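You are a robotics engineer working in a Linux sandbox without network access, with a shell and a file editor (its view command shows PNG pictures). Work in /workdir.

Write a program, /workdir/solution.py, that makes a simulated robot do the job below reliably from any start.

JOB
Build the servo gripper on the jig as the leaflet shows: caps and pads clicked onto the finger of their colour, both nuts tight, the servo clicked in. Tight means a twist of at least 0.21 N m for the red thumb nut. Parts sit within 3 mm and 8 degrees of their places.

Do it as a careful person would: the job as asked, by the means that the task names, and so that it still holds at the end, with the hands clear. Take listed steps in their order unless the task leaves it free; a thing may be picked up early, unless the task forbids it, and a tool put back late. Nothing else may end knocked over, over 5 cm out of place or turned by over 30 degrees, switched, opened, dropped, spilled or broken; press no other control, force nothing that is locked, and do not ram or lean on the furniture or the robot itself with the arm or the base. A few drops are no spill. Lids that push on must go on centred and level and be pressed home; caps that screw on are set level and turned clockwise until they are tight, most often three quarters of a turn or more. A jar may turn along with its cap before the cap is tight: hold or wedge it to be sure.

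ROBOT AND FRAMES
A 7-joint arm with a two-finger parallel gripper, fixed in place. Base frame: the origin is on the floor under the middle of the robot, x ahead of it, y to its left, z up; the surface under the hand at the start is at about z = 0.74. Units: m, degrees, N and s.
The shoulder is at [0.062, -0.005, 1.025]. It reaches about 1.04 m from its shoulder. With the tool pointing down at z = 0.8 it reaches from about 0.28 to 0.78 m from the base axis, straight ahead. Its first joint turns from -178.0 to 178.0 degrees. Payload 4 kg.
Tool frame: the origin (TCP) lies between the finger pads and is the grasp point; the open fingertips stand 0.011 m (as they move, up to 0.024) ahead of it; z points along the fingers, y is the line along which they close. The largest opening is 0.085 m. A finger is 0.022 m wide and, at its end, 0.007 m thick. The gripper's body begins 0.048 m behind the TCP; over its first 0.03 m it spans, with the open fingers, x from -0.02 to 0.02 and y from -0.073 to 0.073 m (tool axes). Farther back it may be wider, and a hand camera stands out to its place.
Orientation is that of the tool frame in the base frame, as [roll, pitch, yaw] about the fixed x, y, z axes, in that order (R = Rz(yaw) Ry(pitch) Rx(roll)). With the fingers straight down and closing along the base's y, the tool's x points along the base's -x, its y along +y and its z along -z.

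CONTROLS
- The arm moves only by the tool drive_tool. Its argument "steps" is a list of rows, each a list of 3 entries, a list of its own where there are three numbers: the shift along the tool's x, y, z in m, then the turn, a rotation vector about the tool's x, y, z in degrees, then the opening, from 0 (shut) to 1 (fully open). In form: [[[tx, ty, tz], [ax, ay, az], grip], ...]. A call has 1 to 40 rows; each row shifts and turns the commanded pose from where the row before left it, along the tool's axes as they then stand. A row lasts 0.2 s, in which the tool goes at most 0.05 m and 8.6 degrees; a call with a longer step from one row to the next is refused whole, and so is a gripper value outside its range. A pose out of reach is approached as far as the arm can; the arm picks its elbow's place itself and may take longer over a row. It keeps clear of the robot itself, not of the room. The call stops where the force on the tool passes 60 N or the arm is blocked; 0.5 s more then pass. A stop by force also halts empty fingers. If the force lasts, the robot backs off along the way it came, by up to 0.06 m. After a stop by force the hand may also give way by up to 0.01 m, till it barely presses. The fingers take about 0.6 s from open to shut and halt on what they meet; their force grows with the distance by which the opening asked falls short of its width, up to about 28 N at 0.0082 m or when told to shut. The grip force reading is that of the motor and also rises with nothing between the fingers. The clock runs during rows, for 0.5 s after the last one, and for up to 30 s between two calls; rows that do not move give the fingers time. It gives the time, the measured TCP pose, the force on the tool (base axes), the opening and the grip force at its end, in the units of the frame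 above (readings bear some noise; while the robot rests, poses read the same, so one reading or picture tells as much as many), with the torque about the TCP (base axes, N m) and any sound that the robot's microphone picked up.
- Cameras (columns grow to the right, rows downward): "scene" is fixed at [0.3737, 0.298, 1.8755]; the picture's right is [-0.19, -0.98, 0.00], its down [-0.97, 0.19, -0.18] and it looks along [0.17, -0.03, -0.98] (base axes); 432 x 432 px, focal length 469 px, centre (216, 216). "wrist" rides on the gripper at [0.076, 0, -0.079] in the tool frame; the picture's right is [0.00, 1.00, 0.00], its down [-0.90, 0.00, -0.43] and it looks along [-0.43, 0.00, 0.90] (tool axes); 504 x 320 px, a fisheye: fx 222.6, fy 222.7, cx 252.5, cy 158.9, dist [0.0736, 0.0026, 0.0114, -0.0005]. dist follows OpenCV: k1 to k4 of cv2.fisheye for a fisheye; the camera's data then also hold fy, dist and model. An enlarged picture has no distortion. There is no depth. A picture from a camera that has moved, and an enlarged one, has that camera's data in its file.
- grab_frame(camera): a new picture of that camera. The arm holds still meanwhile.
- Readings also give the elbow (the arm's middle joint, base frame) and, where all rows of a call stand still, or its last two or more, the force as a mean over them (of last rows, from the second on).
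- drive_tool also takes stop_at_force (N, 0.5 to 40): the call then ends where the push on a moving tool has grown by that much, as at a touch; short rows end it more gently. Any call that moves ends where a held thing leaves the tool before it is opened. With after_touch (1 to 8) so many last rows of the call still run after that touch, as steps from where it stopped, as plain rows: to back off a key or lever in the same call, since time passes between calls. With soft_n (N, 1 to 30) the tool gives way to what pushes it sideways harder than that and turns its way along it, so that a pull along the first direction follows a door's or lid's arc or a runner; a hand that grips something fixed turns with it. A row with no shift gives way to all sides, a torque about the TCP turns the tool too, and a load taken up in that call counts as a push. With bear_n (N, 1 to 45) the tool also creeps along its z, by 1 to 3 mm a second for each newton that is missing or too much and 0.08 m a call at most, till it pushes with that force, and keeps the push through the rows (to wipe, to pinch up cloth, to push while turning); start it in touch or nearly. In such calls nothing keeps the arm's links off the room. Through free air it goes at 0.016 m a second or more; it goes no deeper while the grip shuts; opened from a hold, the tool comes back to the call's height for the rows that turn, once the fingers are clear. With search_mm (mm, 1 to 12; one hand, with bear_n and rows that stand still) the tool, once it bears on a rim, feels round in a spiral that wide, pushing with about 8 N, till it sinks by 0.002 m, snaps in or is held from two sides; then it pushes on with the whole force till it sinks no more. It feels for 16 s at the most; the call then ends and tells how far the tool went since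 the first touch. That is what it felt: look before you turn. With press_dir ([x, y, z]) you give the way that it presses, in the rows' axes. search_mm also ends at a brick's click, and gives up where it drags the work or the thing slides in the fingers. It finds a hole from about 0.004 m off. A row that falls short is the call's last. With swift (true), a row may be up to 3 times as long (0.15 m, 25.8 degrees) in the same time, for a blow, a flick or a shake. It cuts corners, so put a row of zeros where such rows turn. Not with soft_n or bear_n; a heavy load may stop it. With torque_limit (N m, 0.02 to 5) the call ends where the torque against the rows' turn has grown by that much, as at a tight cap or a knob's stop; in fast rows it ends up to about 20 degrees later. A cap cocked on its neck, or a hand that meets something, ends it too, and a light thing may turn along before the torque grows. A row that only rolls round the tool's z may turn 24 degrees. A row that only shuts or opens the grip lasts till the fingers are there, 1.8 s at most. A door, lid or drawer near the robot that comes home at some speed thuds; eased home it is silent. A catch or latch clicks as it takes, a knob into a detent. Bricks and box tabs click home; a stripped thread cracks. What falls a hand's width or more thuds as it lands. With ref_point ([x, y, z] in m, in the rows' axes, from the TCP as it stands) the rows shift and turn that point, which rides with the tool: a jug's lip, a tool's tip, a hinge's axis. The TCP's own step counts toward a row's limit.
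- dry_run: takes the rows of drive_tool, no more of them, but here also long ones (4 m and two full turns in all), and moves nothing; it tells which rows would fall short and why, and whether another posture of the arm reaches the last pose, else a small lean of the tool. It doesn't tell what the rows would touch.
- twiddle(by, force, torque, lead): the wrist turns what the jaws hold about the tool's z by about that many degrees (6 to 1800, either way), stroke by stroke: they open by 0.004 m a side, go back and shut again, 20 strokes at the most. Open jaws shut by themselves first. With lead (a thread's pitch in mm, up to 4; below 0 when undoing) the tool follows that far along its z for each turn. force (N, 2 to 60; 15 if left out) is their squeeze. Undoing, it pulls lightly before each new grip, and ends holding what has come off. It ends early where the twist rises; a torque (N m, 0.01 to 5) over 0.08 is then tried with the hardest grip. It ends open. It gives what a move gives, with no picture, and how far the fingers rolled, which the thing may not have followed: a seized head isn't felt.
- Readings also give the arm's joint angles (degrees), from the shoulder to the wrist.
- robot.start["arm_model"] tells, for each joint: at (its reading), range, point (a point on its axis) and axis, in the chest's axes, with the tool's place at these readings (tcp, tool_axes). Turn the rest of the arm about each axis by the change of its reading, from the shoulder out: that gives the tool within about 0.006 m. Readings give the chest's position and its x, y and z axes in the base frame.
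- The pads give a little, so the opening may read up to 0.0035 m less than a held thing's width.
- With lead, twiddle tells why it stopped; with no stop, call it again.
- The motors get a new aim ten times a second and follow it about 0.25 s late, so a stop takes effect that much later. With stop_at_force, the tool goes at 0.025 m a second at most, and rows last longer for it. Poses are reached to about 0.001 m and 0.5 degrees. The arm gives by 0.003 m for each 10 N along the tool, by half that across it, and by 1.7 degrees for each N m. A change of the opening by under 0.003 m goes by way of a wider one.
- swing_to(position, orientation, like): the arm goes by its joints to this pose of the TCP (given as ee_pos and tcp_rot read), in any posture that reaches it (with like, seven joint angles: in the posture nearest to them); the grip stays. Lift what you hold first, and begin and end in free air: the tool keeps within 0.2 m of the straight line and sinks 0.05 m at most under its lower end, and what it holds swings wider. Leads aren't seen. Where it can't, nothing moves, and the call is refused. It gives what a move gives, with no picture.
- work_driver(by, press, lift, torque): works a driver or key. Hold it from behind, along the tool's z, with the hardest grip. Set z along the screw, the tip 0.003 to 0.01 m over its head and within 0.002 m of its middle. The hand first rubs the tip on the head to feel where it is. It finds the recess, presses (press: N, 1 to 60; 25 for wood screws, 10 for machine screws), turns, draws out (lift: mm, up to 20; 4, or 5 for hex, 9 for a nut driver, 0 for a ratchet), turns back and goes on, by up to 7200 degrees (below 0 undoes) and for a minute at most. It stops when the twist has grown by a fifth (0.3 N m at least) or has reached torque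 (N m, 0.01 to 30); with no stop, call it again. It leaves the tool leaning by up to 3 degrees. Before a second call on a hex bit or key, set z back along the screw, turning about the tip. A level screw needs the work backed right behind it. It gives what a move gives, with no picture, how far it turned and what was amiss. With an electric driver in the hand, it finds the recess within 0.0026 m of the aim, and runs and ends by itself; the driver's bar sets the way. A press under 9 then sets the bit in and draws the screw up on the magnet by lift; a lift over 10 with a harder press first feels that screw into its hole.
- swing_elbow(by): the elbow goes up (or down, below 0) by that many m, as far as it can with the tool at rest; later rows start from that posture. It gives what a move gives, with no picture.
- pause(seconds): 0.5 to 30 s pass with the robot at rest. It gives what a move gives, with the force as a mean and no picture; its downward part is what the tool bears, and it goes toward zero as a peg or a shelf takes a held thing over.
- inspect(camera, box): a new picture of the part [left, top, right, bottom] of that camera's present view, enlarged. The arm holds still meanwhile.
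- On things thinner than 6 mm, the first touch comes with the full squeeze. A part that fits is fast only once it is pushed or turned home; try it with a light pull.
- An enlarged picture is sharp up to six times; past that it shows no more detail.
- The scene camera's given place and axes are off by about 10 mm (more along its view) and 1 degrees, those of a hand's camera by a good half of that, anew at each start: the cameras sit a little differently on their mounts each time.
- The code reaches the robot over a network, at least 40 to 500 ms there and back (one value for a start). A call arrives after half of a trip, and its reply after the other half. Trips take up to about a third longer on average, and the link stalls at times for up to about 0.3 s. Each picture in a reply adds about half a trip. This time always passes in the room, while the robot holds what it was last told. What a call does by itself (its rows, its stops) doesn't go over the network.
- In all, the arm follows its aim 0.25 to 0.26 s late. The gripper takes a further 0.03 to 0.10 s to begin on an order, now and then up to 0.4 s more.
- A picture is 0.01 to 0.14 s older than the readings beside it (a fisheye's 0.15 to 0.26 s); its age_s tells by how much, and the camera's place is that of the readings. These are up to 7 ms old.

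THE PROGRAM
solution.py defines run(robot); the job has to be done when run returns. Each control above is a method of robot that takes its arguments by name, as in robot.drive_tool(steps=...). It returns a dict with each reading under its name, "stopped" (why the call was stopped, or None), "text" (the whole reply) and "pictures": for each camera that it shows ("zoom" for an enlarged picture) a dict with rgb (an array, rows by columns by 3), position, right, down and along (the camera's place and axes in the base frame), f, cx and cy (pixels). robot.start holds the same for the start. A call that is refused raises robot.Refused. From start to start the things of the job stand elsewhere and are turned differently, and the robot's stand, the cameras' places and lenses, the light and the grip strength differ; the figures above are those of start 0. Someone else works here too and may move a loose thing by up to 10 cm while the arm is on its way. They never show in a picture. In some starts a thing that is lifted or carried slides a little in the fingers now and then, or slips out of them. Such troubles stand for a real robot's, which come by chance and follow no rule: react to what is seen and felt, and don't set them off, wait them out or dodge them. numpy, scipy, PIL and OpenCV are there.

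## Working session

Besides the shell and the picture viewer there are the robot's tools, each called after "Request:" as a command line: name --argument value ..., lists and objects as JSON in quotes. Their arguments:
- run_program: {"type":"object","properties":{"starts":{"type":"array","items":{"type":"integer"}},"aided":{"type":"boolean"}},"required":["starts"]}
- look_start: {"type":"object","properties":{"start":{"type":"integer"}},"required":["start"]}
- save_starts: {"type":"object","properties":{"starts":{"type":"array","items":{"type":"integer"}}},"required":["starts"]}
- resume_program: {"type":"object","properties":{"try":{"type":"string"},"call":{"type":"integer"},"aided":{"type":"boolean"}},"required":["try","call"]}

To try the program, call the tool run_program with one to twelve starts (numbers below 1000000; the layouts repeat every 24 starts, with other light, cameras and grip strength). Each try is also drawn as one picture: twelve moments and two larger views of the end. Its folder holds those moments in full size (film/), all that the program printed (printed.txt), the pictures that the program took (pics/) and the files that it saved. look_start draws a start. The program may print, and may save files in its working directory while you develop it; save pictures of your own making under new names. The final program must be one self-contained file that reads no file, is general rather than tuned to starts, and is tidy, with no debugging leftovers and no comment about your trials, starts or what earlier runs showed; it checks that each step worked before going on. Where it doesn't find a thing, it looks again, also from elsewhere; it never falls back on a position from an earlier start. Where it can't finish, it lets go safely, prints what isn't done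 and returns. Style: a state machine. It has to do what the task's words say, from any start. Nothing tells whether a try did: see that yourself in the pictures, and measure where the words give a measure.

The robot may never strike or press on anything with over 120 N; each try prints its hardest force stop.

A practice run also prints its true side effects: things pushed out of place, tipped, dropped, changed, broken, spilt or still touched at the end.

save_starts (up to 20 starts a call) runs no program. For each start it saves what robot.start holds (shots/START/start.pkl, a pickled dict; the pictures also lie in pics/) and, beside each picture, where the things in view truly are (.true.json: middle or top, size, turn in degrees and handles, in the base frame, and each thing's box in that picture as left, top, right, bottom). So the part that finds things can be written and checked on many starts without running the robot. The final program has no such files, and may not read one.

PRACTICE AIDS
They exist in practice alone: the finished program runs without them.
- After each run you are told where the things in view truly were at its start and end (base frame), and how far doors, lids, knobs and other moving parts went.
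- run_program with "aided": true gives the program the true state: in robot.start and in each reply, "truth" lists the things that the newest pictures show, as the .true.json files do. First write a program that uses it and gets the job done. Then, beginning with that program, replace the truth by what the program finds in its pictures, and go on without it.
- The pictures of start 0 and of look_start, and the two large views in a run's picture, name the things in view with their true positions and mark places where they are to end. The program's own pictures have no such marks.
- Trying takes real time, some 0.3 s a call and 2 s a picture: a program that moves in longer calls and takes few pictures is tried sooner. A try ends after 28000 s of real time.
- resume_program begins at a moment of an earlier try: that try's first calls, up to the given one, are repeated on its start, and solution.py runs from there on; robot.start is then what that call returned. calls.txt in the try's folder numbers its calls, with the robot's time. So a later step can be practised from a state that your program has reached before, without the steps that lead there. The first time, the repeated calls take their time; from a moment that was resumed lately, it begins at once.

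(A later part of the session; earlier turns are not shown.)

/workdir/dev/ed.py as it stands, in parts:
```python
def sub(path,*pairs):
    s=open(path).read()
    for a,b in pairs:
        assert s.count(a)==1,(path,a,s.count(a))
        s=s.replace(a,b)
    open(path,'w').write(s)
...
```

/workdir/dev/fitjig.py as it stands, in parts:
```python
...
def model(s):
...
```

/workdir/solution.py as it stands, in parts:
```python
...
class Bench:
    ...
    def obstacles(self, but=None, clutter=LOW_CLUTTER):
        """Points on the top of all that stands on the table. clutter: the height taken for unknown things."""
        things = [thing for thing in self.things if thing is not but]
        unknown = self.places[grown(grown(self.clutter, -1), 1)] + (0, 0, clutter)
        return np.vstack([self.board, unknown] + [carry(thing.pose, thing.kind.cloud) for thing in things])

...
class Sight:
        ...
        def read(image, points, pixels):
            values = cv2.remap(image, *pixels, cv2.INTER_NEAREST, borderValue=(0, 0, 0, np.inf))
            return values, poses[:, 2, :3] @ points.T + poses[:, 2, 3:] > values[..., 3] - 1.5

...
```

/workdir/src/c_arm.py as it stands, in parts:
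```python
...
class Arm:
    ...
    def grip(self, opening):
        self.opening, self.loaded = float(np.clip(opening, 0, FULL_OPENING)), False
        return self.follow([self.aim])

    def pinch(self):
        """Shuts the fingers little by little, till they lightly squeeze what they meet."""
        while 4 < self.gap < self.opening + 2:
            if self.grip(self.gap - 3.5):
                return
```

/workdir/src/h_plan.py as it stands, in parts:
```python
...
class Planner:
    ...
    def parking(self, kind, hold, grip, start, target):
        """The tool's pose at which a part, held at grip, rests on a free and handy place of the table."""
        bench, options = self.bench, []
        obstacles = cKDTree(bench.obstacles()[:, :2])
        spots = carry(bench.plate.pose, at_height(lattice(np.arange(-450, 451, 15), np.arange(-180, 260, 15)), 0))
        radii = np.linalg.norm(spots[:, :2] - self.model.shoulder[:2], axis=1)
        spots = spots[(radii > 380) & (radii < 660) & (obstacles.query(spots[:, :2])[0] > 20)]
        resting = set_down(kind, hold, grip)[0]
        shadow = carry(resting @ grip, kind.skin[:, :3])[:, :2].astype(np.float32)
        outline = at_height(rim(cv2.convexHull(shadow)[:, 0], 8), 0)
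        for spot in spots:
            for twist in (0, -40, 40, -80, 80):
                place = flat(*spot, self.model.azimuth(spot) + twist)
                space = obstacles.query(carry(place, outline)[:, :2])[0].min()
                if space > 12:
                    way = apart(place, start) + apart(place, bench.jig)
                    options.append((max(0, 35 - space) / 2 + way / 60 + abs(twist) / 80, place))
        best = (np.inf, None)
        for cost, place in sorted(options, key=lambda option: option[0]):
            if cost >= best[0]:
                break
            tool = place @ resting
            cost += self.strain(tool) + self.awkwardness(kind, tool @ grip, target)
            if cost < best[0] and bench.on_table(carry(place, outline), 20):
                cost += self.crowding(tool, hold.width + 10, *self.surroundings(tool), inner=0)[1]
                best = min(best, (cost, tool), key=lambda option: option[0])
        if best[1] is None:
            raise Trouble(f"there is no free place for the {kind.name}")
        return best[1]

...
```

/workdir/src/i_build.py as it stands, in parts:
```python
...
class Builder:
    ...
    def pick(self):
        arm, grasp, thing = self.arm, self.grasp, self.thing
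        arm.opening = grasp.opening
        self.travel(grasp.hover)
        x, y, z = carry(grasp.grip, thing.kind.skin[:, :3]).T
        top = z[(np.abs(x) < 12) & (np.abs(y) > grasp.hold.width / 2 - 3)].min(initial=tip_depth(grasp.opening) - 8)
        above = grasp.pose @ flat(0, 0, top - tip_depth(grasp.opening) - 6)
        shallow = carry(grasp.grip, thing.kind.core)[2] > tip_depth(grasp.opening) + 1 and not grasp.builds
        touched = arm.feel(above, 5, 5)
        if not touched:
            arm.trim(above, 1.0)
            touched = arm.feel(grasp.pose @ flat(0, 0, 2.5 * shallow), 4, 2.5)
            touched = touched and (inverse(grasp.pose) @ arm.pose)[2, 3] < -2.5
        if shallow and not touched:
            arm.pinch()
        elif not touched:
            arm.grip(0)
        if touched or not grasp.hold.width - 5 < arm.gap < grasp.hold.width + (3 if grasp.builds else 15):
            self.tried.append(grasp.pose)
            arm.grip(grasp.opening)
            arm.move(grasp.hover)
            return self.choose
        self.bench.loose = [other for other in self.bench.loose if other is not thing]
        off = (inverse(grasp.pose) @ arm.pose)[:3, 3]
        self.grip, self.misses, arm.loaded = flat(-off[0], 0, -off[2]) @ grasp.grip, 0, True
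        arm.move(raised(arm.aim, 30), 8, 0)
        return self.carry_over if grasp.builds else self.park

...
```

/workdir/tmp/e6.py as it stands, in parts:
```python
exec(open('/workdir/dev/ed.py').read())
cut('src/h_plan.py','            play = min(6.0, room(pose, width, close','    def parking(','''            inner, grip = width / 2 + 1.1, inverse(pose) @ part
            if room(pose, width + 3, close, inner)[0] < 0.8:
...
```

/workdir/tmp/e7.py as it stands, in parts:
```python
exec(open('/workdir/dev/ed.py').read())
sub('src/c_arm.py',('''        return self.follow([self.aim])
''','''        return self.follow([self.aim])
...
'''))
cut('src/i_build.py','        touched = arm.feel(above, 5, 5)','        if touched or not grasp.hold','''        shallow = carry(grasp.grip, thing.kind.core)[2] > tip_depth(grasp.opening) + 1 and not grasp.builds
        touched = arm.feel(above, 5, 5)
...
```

```bash
cd /workdir && python3 - <<'E'
exec(open('dev/ed.py').read())
sub('src/i_build.py',("""        if shallow and not touched:
            arm.pinch()
        elif not touched:
            arm.grip(0)
""","""        if not touched:
            arm.grip(0)
"""))
s=open('src/c_arm.py').read()
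i=s.index("\n    def pinch(self):")
open('src/c_arm.py','w').write(s[:i])
sub('src/h_plan.py',("""        radii = np.linalg.norm(spots[:, :2] - self.model.shoulder[:2], axis=1)
        spots = spots[(radii > 380) & (radii < 660) & (obstacles.query(spots[:, :2])[0] > 20)]
""","""        radii, ways = (np.linalg.norm(spots[:, :2] - point[:2], axis=1) for point in (self.model.shoulder, start[:, 3]))
        spots = spots[(radii > 380) & (radii < 660) & (ways > 35) & (obstacles.query(spots[:, :2])[0] > 20)]
"""))
E
tail -5 src/c_arm.py; ./build.sh; awk 'length>120' solution.py | head; python3 -m pyflakes solution.py 2>&1 | head; cat src/b_parts.py
```

```text
        return self.follow([self.aim @ flat(0, 0, share * sink, share * angle) for share in shares], **options)

    def grip(self, opening):
        self.opening, self.loaded = float(np.clip(opening, 0, FULL_OPENING)), False
        return self.follow([self.aim])
python3.13: No module named pyflakes


# ---------------------------------------------------------------- the parts and their places

UP = np.array([0, 0, 1.0])
PAINTS = [None, "white", "", "hole"]


@dataclass
class Solid:
    """An upright prism. colour: None where it is that of the part, "" for bare metal. sharp: it shows its edges."""
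    outline: np.ndarray
    low: float
    high: float
    colour: str = None
    sharp: bool = True


@dataclass
class Hold:
    """A way to grip a part: where, across which direction (None: any), how wide, and the fingertips' height.

    builds: the part can be fitted so. middle: the height of the middle of the gripped faces.
    """
    point: tuple
    across: float
    width: float
    height: float
    cost: float = 0.0
    builds: bool = True
    middle: float = 5.0


@dataclass(eq=False)
class Kind:
    """A sort of part, standing on z = 0.

    rims: the outline and the height of each hole's mouth. period: its symmetry about z, in degrees.
    reversible: it is the same upside down. waist: a point about which half a turn leaves its shape much the same.
    """
    name: str
    colour: str
    solids: list
    holds: list
    rims: list = field(default_factory=list)
    period: float = 360.0
    reversible: bool = False
    waist: tuple = None

    def __post_init__(self):
        self.height = max(solid.high for solid in self.solids)
        self.outline = self.solids[0].outline
        self.middle = np.r_[(self.outline.min(0) + self.outline.max(0)) / 2, 0]
        self.radius = np.linalg.norm(self.outline - self.middle[:2], axis=1).max()
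        self.relief = np.zeros((2 * int(4 * self.radius + 8),) * 2, np.float32)
        self.underside = np.full_like(self.relief, np.inf)
        for solid in self.solids:
            if solid.low > 0 or solid is self.solids[0]:
                cv2.fillPoly(self.relief, [self.cells(solid.outline)], solid.high)
        for solid in sorted(self.solids, key=lambda solid: -solid.low):
            cv2.fillPoly(self.underside, [self.cells(solid.outline)], solid.low)
        inner = lattice(*[np.arange(-self.radius, self.radius, 5)] * 2) + self.middle[:2]
        tops = np.vstack([np.c_[inner, self.top(inner)]]
                         + [at_height(rim(s.outline, 2), z) for s in self.solids for z in np.arange(s.high, s.low, -7)])
        self.cloud = tops[tops[:, 2] > 0]

    def cells(self, points):
        cells = np.rint(4 * (points[..., :2] - self.middle[:2]) + len(self.relief) / 2)
        return np.clip(cells, 0, len(self.relief) - 1).astype(np.int32)

    def top(self, points):
        """The part's height at these points of its own frame; 0 beside it."""
        cells = self.cells(points)
        return self.relief[cells[..., 1], cells[..., 0]]

    def contains(self, points):
        cells = self.cells(points)
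        return (points[:, 2] < self.top(points)) & (points[:, 2] > self.underside[cells[:, 1], cells[:, 0]])

    def bares(self, points, normals):
        return self.contains(points - 0.45 * normals) & ~self.contains(points + 0.45 * normals)

    @cached_property
    def skin(self):
        """One row for each square mm of the surface, shuffled: point, normal and index into PAINTS."""
        rows = []
        for solid in self.solids:
            inner = lattice(*map(np.arange, solid.outline.min(0) + 0.5, solid.outline.max(0)))
            sides, outward = along(solid.outline, 0, 1, True)
            faces = [(at_height(inner, solid.low), -UP), (at_height(inner, solid.high), UP)]
            faces += [(sides + z * UP, outward) for z in np.arange(solid.low + 0.5, solid.high)]
            for points, normals in faces:
                face = np.c_[points, normals + 0 * points, np.full(len(points), PAINTS.index(solid.colour))]
                rows.append(face[self.bares(points, normals)])
        rows = np.random.default_rng(0).permutation(np.vstack(rows)).astype(np.float32)
        for outline, z in self.rims:
            mouth = cv2.fillPoly(np.zeros_like(self.relief), [self.cells(outline)], 1)[tuple(self.cells(rows).T[::-1])]
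            rows[(mouth > 0) & (np.abs(rows[:, 2] - z) < 0.1), 6] = PAINTS.index("hole")
        return rows

    @cached_property
    def core(self):
        return self.skin[:, :3].mean(0)

    @cached_property
    def rests(self):
        """The directions of the part's frame that can point up while it lies on a level surface."""
        corners = np.vstack([at_height(s.outline, z) for s in self.solids for z in (s.low, s.high)])
        planes = ConvexHull(corners - self.core).equations
        feet = -planes[:, 3:] * planes[:, :3]
        return -planes[(feet @ planes[:, :3].T + planes[:, 3]).max(1) < 0.01, :3]

    @cached_property
    def creases(self):
        """One row for each piece of an edge, shuffled: its middle, its extent and the normals of both faces."""
        rows = []
        for solid in (solid for solid in self.solids if solid.sharp):
            for z, face in ((solid.low, -UP), (solid.high, UP)):
                points, outward = along(solid.outline, z, 1, True)
                other = np.where(self.bares(points - 0.5 * outward, face)[:, None], face, outward)
                rows.append(np.c_[points, np.cross(UP, outward), outward, other][self.bares(points - face, outward)])
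            if cv2.isContourConvex(np.float32(solid.outline)):
                sides = np.cross(at_height(np.roll(solid.outline, -1, 0) - solid.outline, 0), UP)
                sides /= np.linalg.norm(sides, axis=1)[:, None]
                rows += [np.c_[at_height(solid.outline, z), 3 * UP + 0 * sides, sides, np.roll(sides, 1, 0)]
                         for z in np.arange(solid.low + 1.5, solid.high, 3)]
        for outline, z in self.rims:
            points, outward = along(outline, z, 1)
            face = (UP if z > 1 else -UP) + 0 * points
            rows.append(np.c_[points, np.cross(UP, outward), face, face])
        return np.random.default_rng(0).permutation(np.vstack(rows)).astype(np.float32)

    def alike(self, pose):
        """The poses, the more upright one first, in which the part is the same as in this one."""
        poses = [pose, pose @ frame((0, 0, self.height), turn(180, 0, 0))] if self.reversible else [pose]
        return sorted(poses, key=lambda pose: -pose[2, 2])

    def corners(self, margin=0.0):
        low, high = self.outline.min(0) - margin, self.outline.max(0) + margin
        return np.array([(x, y, z) for x in (low[0], high[0]) for y in (low[1], high[1]) for z in (0, self.height)])


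@dataclass
class Step:
    """A part and its place in the frame of what it sits on. lead: how far it slides on. fit: how it is fixed."""
    kind: Kind
    place: np.ndarray
    lead: float
    on: str = "jig"
    fit: str = "loose"


JIG_HEIGHT = 8.0
JIG_PLATE = box((0, 30), 105, 135)
JIG_PINS = [(0, 25), (-15, -60), (79.3, 47.5), (-79.3, 47.5), (62.3, 96.5), (-62.3, 96.5)]
FINGER_ORIGIN = np.array([79.3, 22.5])
FINGER_SPINE = np.array([(0, 0), (0, 50), (-34, 98), (-34, 124)], float)
PINION_AXIS = (7.66, -35.7)
POCKET = (7.66, -24.7)
STUDS = [(0, 80), (0, -80)]


def teeth(angles, flank):
    """The outline of gear teeth; flank holds pairs of radius and half width, from the root out."""
    tooth = np.array([(r, -w) for r, w in flank] + [(r, w) for r, w in flank[::-1]])
    return np.vstack([tooth @ turn(0, 0, angle)[:2, :2].T for angle in angles])


def holes(centres, radius, z):
    return [(circle(centre, radius), z) for centre in centres]


def pin(centre, radius, top, collar=None):
    """A steel pin that stands on a part 10 mm thick."""
    collars = [Solid(circle(centre, collar), 10, 10.5, "white")] if collar else []
    return collars + [Solid(circle(centre, radius), 10, top, "")]


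def finger(colour, side):
    flip = np.array([side, 1])
    spine = FINGER_SPINE * flip
    slant = heading(spine[2] - spine[1])
    solids = [Solid(band(spine, 10), 0, 10), Solid(box(flip * (-34, 116), 3, 9), 10, 25)]
    solids += pin(spine[0], 4, 28, 7) + pin(spine[1], 4, 28, 7)
    holds = [Hold(spine[1] + way * direction(slant), slant + 90, 20, 1.5, cost)
             for way, cost in ((17, 0), (28, 2), (40, 5))]
    holds += [Hold((0, way), 0, 20, 1.5, cost) for way, cost in ((33, 1), (18, 5))]
    holds += [Hold(spine[1], None, 8, 12.5, 10, False, 19)]
    waist = spine[1:3].mean(0)
    return Kind(colour + " finger", colour, solids, holds, holes([(0, 25), waist], 3.7, 10), waist=waist)


def gear_arm(colour, way, angles):
    end = 65 * direction(way)
    rim = teeth(angles, [(16.7, 1.85), (20, 1.45), (22, 0.55)])
    outline = np.vstack([arc(end, 9, way - 90, way + 90), arc((0, 0), 16.8, way + 32.4, angles[0] - 6.5), rim,
                         arc((0, 0), 16.8, angles[-1] + 6.5, way + 360 - 32.4)])
    holds = [Hold(reach * direction(way), way + 90, 18, 1.5, cost) for reach, cost in ((32, 0), (42, 2), (52, 6))]
    holds += [Hold((0, 0), way + 90 + off, 43, 1.5, 10, False) for off in (-30, 0, 30)]
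    return Kind(colour + " gear arm", colour, [Solid(outline, 0, 10)], holds, holes([(0, 0), end], 4.8, 10))


def cap(colour):
    solids = [Solid(circle((0, 0), 8), 0.3, 12.2), Solid(circle((0, 0), 5.8), 12.2, 13.8, sharp=False)]
    return Kind(colour + " cap", colour, solids, [Hold((0, 0), None, 16, 2.5, middle=6)], holes([(0, 0)], 4.3, 0.3), 0)


def pad(colour):
    solids = [Solid(box((0, 0), 8, 14), 0, 17.4), Solid(box((0, 0), 7.4, 13.4), 17.4, 20.8)]
    holds = [Hold((0, 0), *grip, middle=10) for grip in ((0, 16, 5), (0, 16, 11.5, 4), (90, 28, 5, 5))]
    return Kind(colour + " pad", colour, solids, holds, [(box((0, 0), 3.3, 9.3), 0)], 180)


PLATE = box((0, 0), 28, 93, 8)
PALM = Kind("palm", "black",
            [Solid(PLATE, 0, 10)] + pin(PINION_AXIS, 3, 28, 6) + pin(STUDS[0], 3, 38) + pin(STUDS[1], 3, 38)
            + [solid for x in (-20.4, 20.4) for y in (-5, 45) for solid in pin((x, y), 4, 21.5, 7)],
            [Hold((0, y), 0, 56, 1.5, abs(y) / 6) for y in (0, -18, 18, -32, 32)]
            + [Hold((0, -5), 0, 48.8, 12, 10, False, 16)], holes(JIG_PINS[:2], 3.9, 10), waist=(0, 0))
LINK = Kind("link", "white", [Solid(band([(-32.5, 0), (32.5, 0)], 9), 0, 10)],
            [Hold((x, 0), 90, 18, 1.5, abs(x) / 5) for x in (0, -12, 12, -22, 22)],
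            [hole for z in (0, 10) for hole in holes([(-32.5, 0), (32.5, 0)], 4.8, z)], 180, True)
PINION = Kind("pinion", "brass",
              [Solid(teeth(85.5 + 36 * np.arange(10), [(9.2, 1.8), (11.7, 1.6), (14.5, 0.6)]), 0, 10),
               Solid(circle((0, 0), 7), 10, 19)],
              [Hold((0, 0), None, 14, 11.5, middle=15), Hold((0, 0), None, 28.5, 1.5, 3, False)],
              holes([(0, 0)], 4, 19) + holes([(0, 0)], 3.5, 0), 36)
SPACER = Kind("spacer", "white", [Solid(circle((0, 0), 7.9), 0.3, 12, "")], [Hold((0, 0), None, 16, 2.5, middle=6)],
              holes([(0, 0)], 4.2, 12) + holes([(0, 0)], 4.2, 0.3), 0, True)
COVER = Kind("cover", "blue",
             [Solid(PLATE, 0, 8), Solid(box(POCKET, 17.5, 26.5), 8, 14), Solid(box(POCKET, 14.5, 23.5)[::-1], 8, 8)],
             [Hold((0, y), 0, 56, 1.2, abs(y + 3) / 6) for y in (-3, -20, 14, -35, 30)]
             + [Hold(POCKET, 90, 53, 9, 10, False, 11)],
             holes(STUDS, 3.9, 8) + holes([PINION_AXIS], 8.4, 8), waist=(0, 0))
FLUTES = np.tile([14, 14, 12.75, 12.75], 12)[:, None] * direction(7.5 * np.arange(48) - 3.75)
NUT = Kind("thumb nut", "red", [Solid(FLUTES, 3.3, 16), Solid(circle((0, 0), 8), 0, 3.3)],
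           [Hold((0, 0), None, 27.5, 6.5, middle=10)], holes([(0, 0)], 4, 16) + holes([(0, 0)], 3.5, 0), 30)
CASE = box((0, 0), 14, 23, 2)
SERVO = Kind("servo", "black", [Solid(CASE, 1, 15.5), Solid(CASE, 15.5, 23.5, "white"), Solid(CASE, 23.5, 35),
                                Solid(circle((0, -11), 10.5), 35, 39, "white")],
             [Hold((0, 0), 0, 28, 15, middle=18), Hold((0, 0), 90, 46, 15, 4, middle=18)])
FINGERS = {"green": finger("green", -1), "orange": finger("orange", 1)}
GEAR_ARMS = {"green": gear_arm("green", 155, 236.25 + 22.5 * np.arange(9)),
             "orange": gear_arm("orange", 25, 112.5 + 22.5 * np.arange(10))}
CAPS = {colour: cap(colour) for colour in FINGERS}
PADS = {colour: pad(colour) for colour in FINGERS}
KINDS = [PALM, COVER, *FINGERS.values(), *GEAR_ARMS.values(), LINK, SERVO, NUT, PINION, *PADS.values(),
         *CAPS.values(), SPACER]
JIG = Kind("jig", "white", [Solid(JIG_PLATE, 0, JIG_HEIGHT)]
           + [Solid(circle(place, 3), JIG_HEIGHT, JIG_HEIGHT + 8, "") for place in JIG_PINS], [])

SIDES = {"green": -1, "orange": 1}
LEAFLET = [
    Step(PALM, flat(0, 0, 0), 8),
    *[Step(FINGERS[c], flat(79.3 * s, 22.5, 0), 8) for c, s in SIDES.items()],
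    *[Step(GEAR_ARMS[c], flat(20.4 * s, -5, 10.5), 17.5, "palm") for c, s in SIDES.items()],
    Step(PINION, flat(*PINION_AXIS, 10.5), 17.5, "palm"),
    *[Step(LINK, flat(49.85 * s, 58.75, 10.5, 25 * s), 17.5, "palm") for s in SIDES.values()],
    *[Step(PADS[c], flat(-34 * s, 116, 10), 15, c + " finger", "click") for c, s in SIDES.items()],
    *[Step(CAPS[c], flat(0, y, 20.5), 7.5, c + " finger", "click") for c in SIDES for y in (0, 50)],
    *[Step(SPACER, flat(*stud, 10), 28, "palm") for stud in STUDS],
    Step(COVER, flat(0, 0, 22), 16, "palm"),
    *[Step(NUT, flat(*stud, 30), 8, "palm", "screw") for stud in STUDS],
    Step(SERVO, flat(*POCKET, 8), 6, "cover", "click"),
]
```

```bash
cd /workdir && cat src/d_cam.py src/e_jig.py
```

```text
# ---------------------------------------------------------------- the hand camera

def given_pose(picture):
    axes = np.array([picture["right"], picture["down"], picture["along"]]).T
    return frame(1000 * np.array(picture["position"]), Rotation.from_matrix(axes).as_matrix())


def hand_hulls(gap):
    """Convex point sets, in the tool's frame, that enclose the fingers and the hand's body."""
    tip, half = tip_depth(gap), gap / 2
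    pad = [(x, y, z) for x in (-11, 11) for y, z in ((half, tip), (half + 7, tip), (half + 8, tip - 16),
                                                     (half, tip - 38), (half + 20, tip - 38))]
    links = [(x, y, z) for x in (-20, 20) for y, z in ((half, tip - 40), (half + 32, tip - 40),
                                                       (5, -50), (74, -50), (5, -70), (74, -70))]
    body = [(x, y, z) for x in (-38, 38) for y in (-45, 45) for z in (-50, -70)]
    return [np.array(points, float) * (1, side, 1) for points in (pad, links) for side in (1, -1)] + [np.array(body)]


class View:
    """An enlarged picture, with the camera's corrected pose and that of the tool."""

    def __init__(self, picture, camera):
        self.rgb = np.asarray(picture["rgb"], np.float32)
        self.level = np.log(self.rgb + 20)
        self.shape = self.rgb.shape[:2]
        self.hands = {}
        self.given = given_pose(picture)
        self.given_focal = picture["f"]
        self.centre = np.array([picture["cx"], picture["cy"]]) - 0.5
        self.tool = self.given @ inverse(camera.mount)
        self.gap = camera.arm.gap
        self.correct(camera.error)

    def correct(self, error):
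        self.pose = self.given @ nudge(error)
        self.eye = self.pose[:3, 3]
        self.focal = self.given_focal * (1 + error[6] / 100)

    def project(self, points):
        local = (np.asarray(points, float) - self.eye) @ self.pose[:3, :3]
        return local[..., :2] / np.maximum(local[..., 2:], 1) * self.focal + self.centre

    def ground(self, pixels, z):
        """Where the rays of these pixels meet the height z."""
        pixels = np.atleast_2d(pixels)
        rays = at_height((pixels - self.centre) / self.focal, 1) @ self.pose[:3, :3].T
        return self.eye + rays * ((z - self.eye[2]) / np.minimum(rays[:, 2], -0.05))[:, None]

    def scale(self, point):
        """Pixels per mm at a point."""
        return self.focal / max(1, (point - self.eye) @ self.pose[:3, 2])

    def holds(self, pixels, margin=0):
        return ((pixels >= margin) & (pixels <= np.array(self.shape[::-1]) - 1 - margin)).all(-1)

    def sample(self, image, pixels, outside=0):
        pixels = np.asarray(pixels, np.float32)
        return cv2.remap(image, pixels[..., 0], pixels[..., 1], cv2.INTER_LINEAR, borderValue=[outside] * 3)

    def pick(self, mask, pixels):
        """The mask at these pixels; False outside the picture."""
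        column, row = np.clip(np.rint(pixels), 0, np.array(self.shape[::-1]) - 1).astype(int).T
        return mask[row, column] & self.holds(pixels)

    def paint(self, hulls, grow=0):
        """The mask of some convex point sets."""
        mask = np.zeros(self.shape, np.uint8)
        for points in hulls:
            pixels = np.clip(np.rint(self.project(points)), -20000, 20000).astype(np.int32)
            cv2.fillConvexPoly(mask, cv2.convexHull(pixels), 1)
        return grown(mask, grow)

    def hand(self, grow=0):
        if grow not in self.hands:
            self.hands[grow] = self.paint([carry(self.tool, hull) for hull in hand_hulls(self.gap)], grow)
        return self.hands[grow]

    def profiles(self, image, points, normals, reach):
        """Image values across the edges through the points, every half pixel up to reach on either side."""
        pixels = self.project(points)
        ways = self.project(points + 0.1 * normals[:, 1]) - pixels
        ways /= np.linalg.norm(ways, axis=1)[:, None] + 1e-9
        across = np.c_[ways[:, 1], -ways[:, 0]]
        across *= np.where(((self.project(points + 0.1 * normals[:, 0]) - pixels) * across).sum(1) < 0, -1, 1)[:, None]
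        offsets = np.arange(-round(2 * reach), round(2 * reach) + 1) / 2
        grid = pixels[:, None] + offsets[:, None] * across[:, None]
        values = sum(self.sample(image, grid + side * ways[:, None]) for side in (-1, 0, 1)) / 3
        return pixels, across, offsets, values, self.holds(grid, 1).all(1)


def grown(mask, pixels):
    size = 2 * int(round(abs(pixels))) + 1
    kernel = cv2.getStructuringElement(cv2.MORPH_ELLIPSE, (size, size))
    return (cv2.dilate if pixels > 0 else cv2.erode)(mask.astype(np.uint8), kernel) > 0


def peaks(strength, offsets, weights=1.0):
    """For each profile: the offset of its best peak, and that peak's strength (0 if there is none)."""
    middle = strength[:, 1:-1]
    tops = np.where((middle >= strength[:, :-2]) & (middle > strength[:, 2:]), middle, 0)
    best = np.argmax(tops * (weights * np.ones_like(strength))[:, 1:-1], 1)
    rows = np.arange(len(best))
    a, b, c = (strength[rows, best + k] for k in range(3))
    return offsets[best + 1] + np.clip(0.25 * (a - c) / (a - 2 * b + c - 1e-9), -0.5, 0.5), tops[rows, best]


class Camera:
    """The hand camera. error: its true pose against the given one, and its focal error in per cent."""

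    def __init__(self, robot, arm):
        self.robot, self.arm = robot, arm
        self.lens = robot.start["pictures"]["wrist"]
        self.mounts = [inverse(arm.pose) @ given_pose(self.lens)]
        self.mount = self.mounts[0]
        self.error = np.zeros(7)

    def average_mount(self, view):
        self.mounts.append(inverse(self.arm.pose) @ view.given)
        rotation = Rotation.from_matrix([m[:3, :3] for m in self.mounts[1:]]).mean().as_matrix()
        self.mount = frame(np.mean([m[:3, 3] for m in self.mounts[1:]], 0), rotation)

    def enlarge(self, corners):
        reply = self.robot.inspect(camera="wrist", box=[int(c) for c in corners])
        return View(reply["pictures"]["zoom"], self)

    def wide(self, half_width):
        """A picture of what lies clear of the fingers."""
        middle = self.lens["cx"]
        return self.enlarge([middle - half_width, 0, middle + half_width, self.lens["cy"] + 45])

    def look(self, points):
        """A picture that takes in the points."""
        local = carry(inverse(self.arm.pose @ self.mount @ nudge(self.error)), points)
        radius = np.linalg.norm(local[:, :2], axis=1) + 1e-9
        angle = np.arctan2(radius, local[:, 2])
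        bent = angle * (1 + sum(k * angle ** (2 * i + 2) for i, k in enumerate(self.lens["dist"])))
        pixels = local[:, :2] * (self.lens["f"] * bent / radius)[:, None] + (self.lens["cx"], self.lens["cy"])
        size = np.array(self.lens["rgb"].shape[1::-1])
        middle = np.clip((pixels.min(0) + pixels.max(0)) / 2, 40, size - 40)
        half = np.clip(np.abs(pixels - middle).max(0), 40, 190)
        return self.enlarge(np.r_[np.maximum(middle - half, 0), np.minimum(middle + half, size)])

    def pose_to_see(self, point, distance, yaw, lean=0.0, slant=20.0, side=0.0):
        """The tool pose that has the point at a distance from the camera, so many degrees off the tool's axis."""
        rotation = pointing_down(yaw, lean)
        return frame(point - rotation @ (distance * turn(side, -slant, 0)[:, 2] + self.mount[:3, 3]), rotation)

# ---------------------------------------------------------------- the jig and the camera's calibration

def greenness(rgb):
    level = np.log(rgb + 6)
    return level[..., 1] - (level[..., 0] + level[..., 2]) / 2


def jig_lines(spacing=5.0):
    finger = band(FINGER_SPINE + FINGER_ORIGIN, 12)
    lines = [along(outline, 0, spacing) for outline in (box((0, 0), 30, 95, 10), finger, mirrored(finger))]
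    points, normals = (np.vstack(part) for part in zip(*lines))
    return points, np.stack([normals, np.cross((0, 0, 1), normals)], 1)


def jig_guesses(view):
    """Poses of pale patches that have the jig's size and the green table around them, the best first."""
    cell, size = 5.0, 240
    middle = view.ground(np.array(view.shape) / 2, TABLE_Z)[0, :2]
    places = (np.stack(np.meshgrid(np.arange(size), np.arange(size)), -1) - size / 2) * cell + middle
    pixels = view.project(np.dstack([places, np.full((size, size), TABLE_Z + JIG_HEIGHT)]))
    colours = view.sample(cv2.GaussianBlur(view.rgb, (0, 0), 1), pixels)
    seen = (view.holds(pixels) & (view.sample(view.hand(12).astype(np.float32), pixels) < 0.5)).astype(np.float32)
    green = np.clip(greenness(colours), -0.1, 0.2) * seen
    outline = JIG_PLATE - JIG_PLATE.mean(0)
    scores, yaws = [], np.arange(0, 180, 4)
    for yaw in yaws:
        plate = np.zeros((85, 85), np.uint8)
        cv2.fillConvexPoly(plate, np.rint(outline @ turn(0, 0, yaw)[:2, :2].T / cell + 42).astype(np.int32), 1)
        means = []
        for zone in (grown(plate, -1) & ~grown(plate, -6), grown(plate, 6) & ~grown(plate, 1), grown(plate, -6)):
            kernel = zone.astype(np.float32) / zone.sum()
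            share = cv2.filter2D(seen, -1, kernel, borderType=cv2.BORDER_CONSTANT)
            mean = cv2.filter2D(green, -1, kernel, borderType=cv2.BORDER_CONSTANT) / np.maximum(share, 0.5)
            means.append(np.where(share > 0.5, mean, np.nan))
        scores.append(np.nan_to_num(means[1] - np.maximum(means[0], means[2]), nan=-1))
    best, turned = np.max(scores, 0), yaws[np.argmax(scores, 0)]
    guesses = []
    while best.max() > 0.03 and len(guesses) < 4:
        spot = np.unravel_index(best.argmax(), best.shape)
        guesses.append(flat(*places[spot], TABLE_Z + JIG_HEIGHT, turned[spot]))
        best[np.linalg.norm(places - places[spot], axis=2) < 120] = -1
    return guesses


def line_strength(view):
    level = np.log(view.rgb.min(2) + 10)
    ridge = cv2.morphologyEx(cv2.GaussianBlur(level, (0, 0), 0.7), cv2.MORPH_BLACKHAT, np.ones((7, 7), np.uint8))
    return np.clip(ridge, 0, 0.12) * ~view.hand(8)


def match_jig(view, guess, reach=24, angle=8):
    """The pose near the guess at which the printed outlines match the picture best."""
    points, _ = jig_lines(8.0)
    strength = cv2.GaussianBlur(line_strength(view).astype(np.float32), (0, 0), 1.2 * view.scale(guess[:3, 3]))
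    shifts = np.array([(x, y, 0) for x in range(-reach, reach + 1, 2) for y in range(-reach, reach + 1, 2)])
    best = (-1, guess)
    for yaw in range(-angle, angle + 1):
        pose = guess @ flat(0, 0, 0, yaw)
        scores = np.sqrt(view.sample(strength, view.project(carry(pose, points) + shifts[:, None])) + 1e-4).mean(1)
        if scores.max() > best[0]:
            best = (scores.max(), flat(*shifts[scores.argmax()]) @ pose)
    return best


def find_lines(view, pose, reach):
    """The printed lines near where the pose has them: model points, their pixels and the pixels' normals."""
    points, normals = jig_lines()
    scale = view.scale(pose[:3, 3])
    pixels, across, offsets, values, inside = view.profiles(
        np.log(view.rgb.sum(2) + 30), carry(pose, points), normals @ pose[:3, :3].T, reach * scale + 5)
    width = 2 * max(1.2, 0.6 * scale)
    ridge = ndimage.gaussian_filter1d(values, width, axis=1, order=2, mode="nearest", truncate=6) * width ** 2
    offset, strength = peaks(ridge[:, 8:-8], offsets[8:-8])
    inside &= ~view.pick(view.hand(10), pixels)
    good = inside & (strength > max(0.004, 0.25 * np.median(strength[inside]) if inside.any() else 0))
    return points[good], (pixels + offset[:, None] * across)[good], across[good], inside.sum()


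def line_misses(view, pose, lines):
    points, pixels, across, _ = lines
    return ((view.project(carry(pose, points)) - pixels) * across).sum(1) / view.scale(pose[:3, 3])


def trace_jig(view, guess):
    """Follows the printed lines in one picture, whatever the camera's error. None if they aren't there."""
    pose = match_jig(view, guess)[1]
    for reach in (5, 3, 1.5, 1.5):
        lines = find_lines(view, pose, reach)
        if len(lines[0]) < 60:
            return None
        fit = least_squares(lambda x: np.r_[line_misses(view, pose @ nudge(x), lines), 0.02 * x], np.zeros(6),
                            loss="cauchy", f_scale=reach / 4)
        pose = pose @ nudge(fit.x)
    close = np.abs(line_misses(view, pose, lines)) < 0.5
    return (pose, lines) if close.sum() > 0.7 * lines[3] else None


def calibrate(views, traces, jig):
    """The camera's error and the jig's pose that fit the lines of all views, and the median miss."""
    def moved(x):
        return jig @ flat(x[7], x[8], 0, x[9])

    def misses(x):
        for view in views:
            view.correct(x[:7])
        lines = [line_misses(view, moved(x), trace) for view, trace in zip(views, traces)]
        return np.concatenate(lines + [0.03 * x[:3], 0.3 * x[3:6], x[6:7]])

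    fit = least_squares(misses, np.zeros(10), loss="soft_l1", f_scale=0.5)
    fit = least_squares(misses, fit.x, loss="cauchy", f_scale=0.25)
    return fit.x[:7], moved(fit.x), np.median(np.abs(misses(fit.x)))
```

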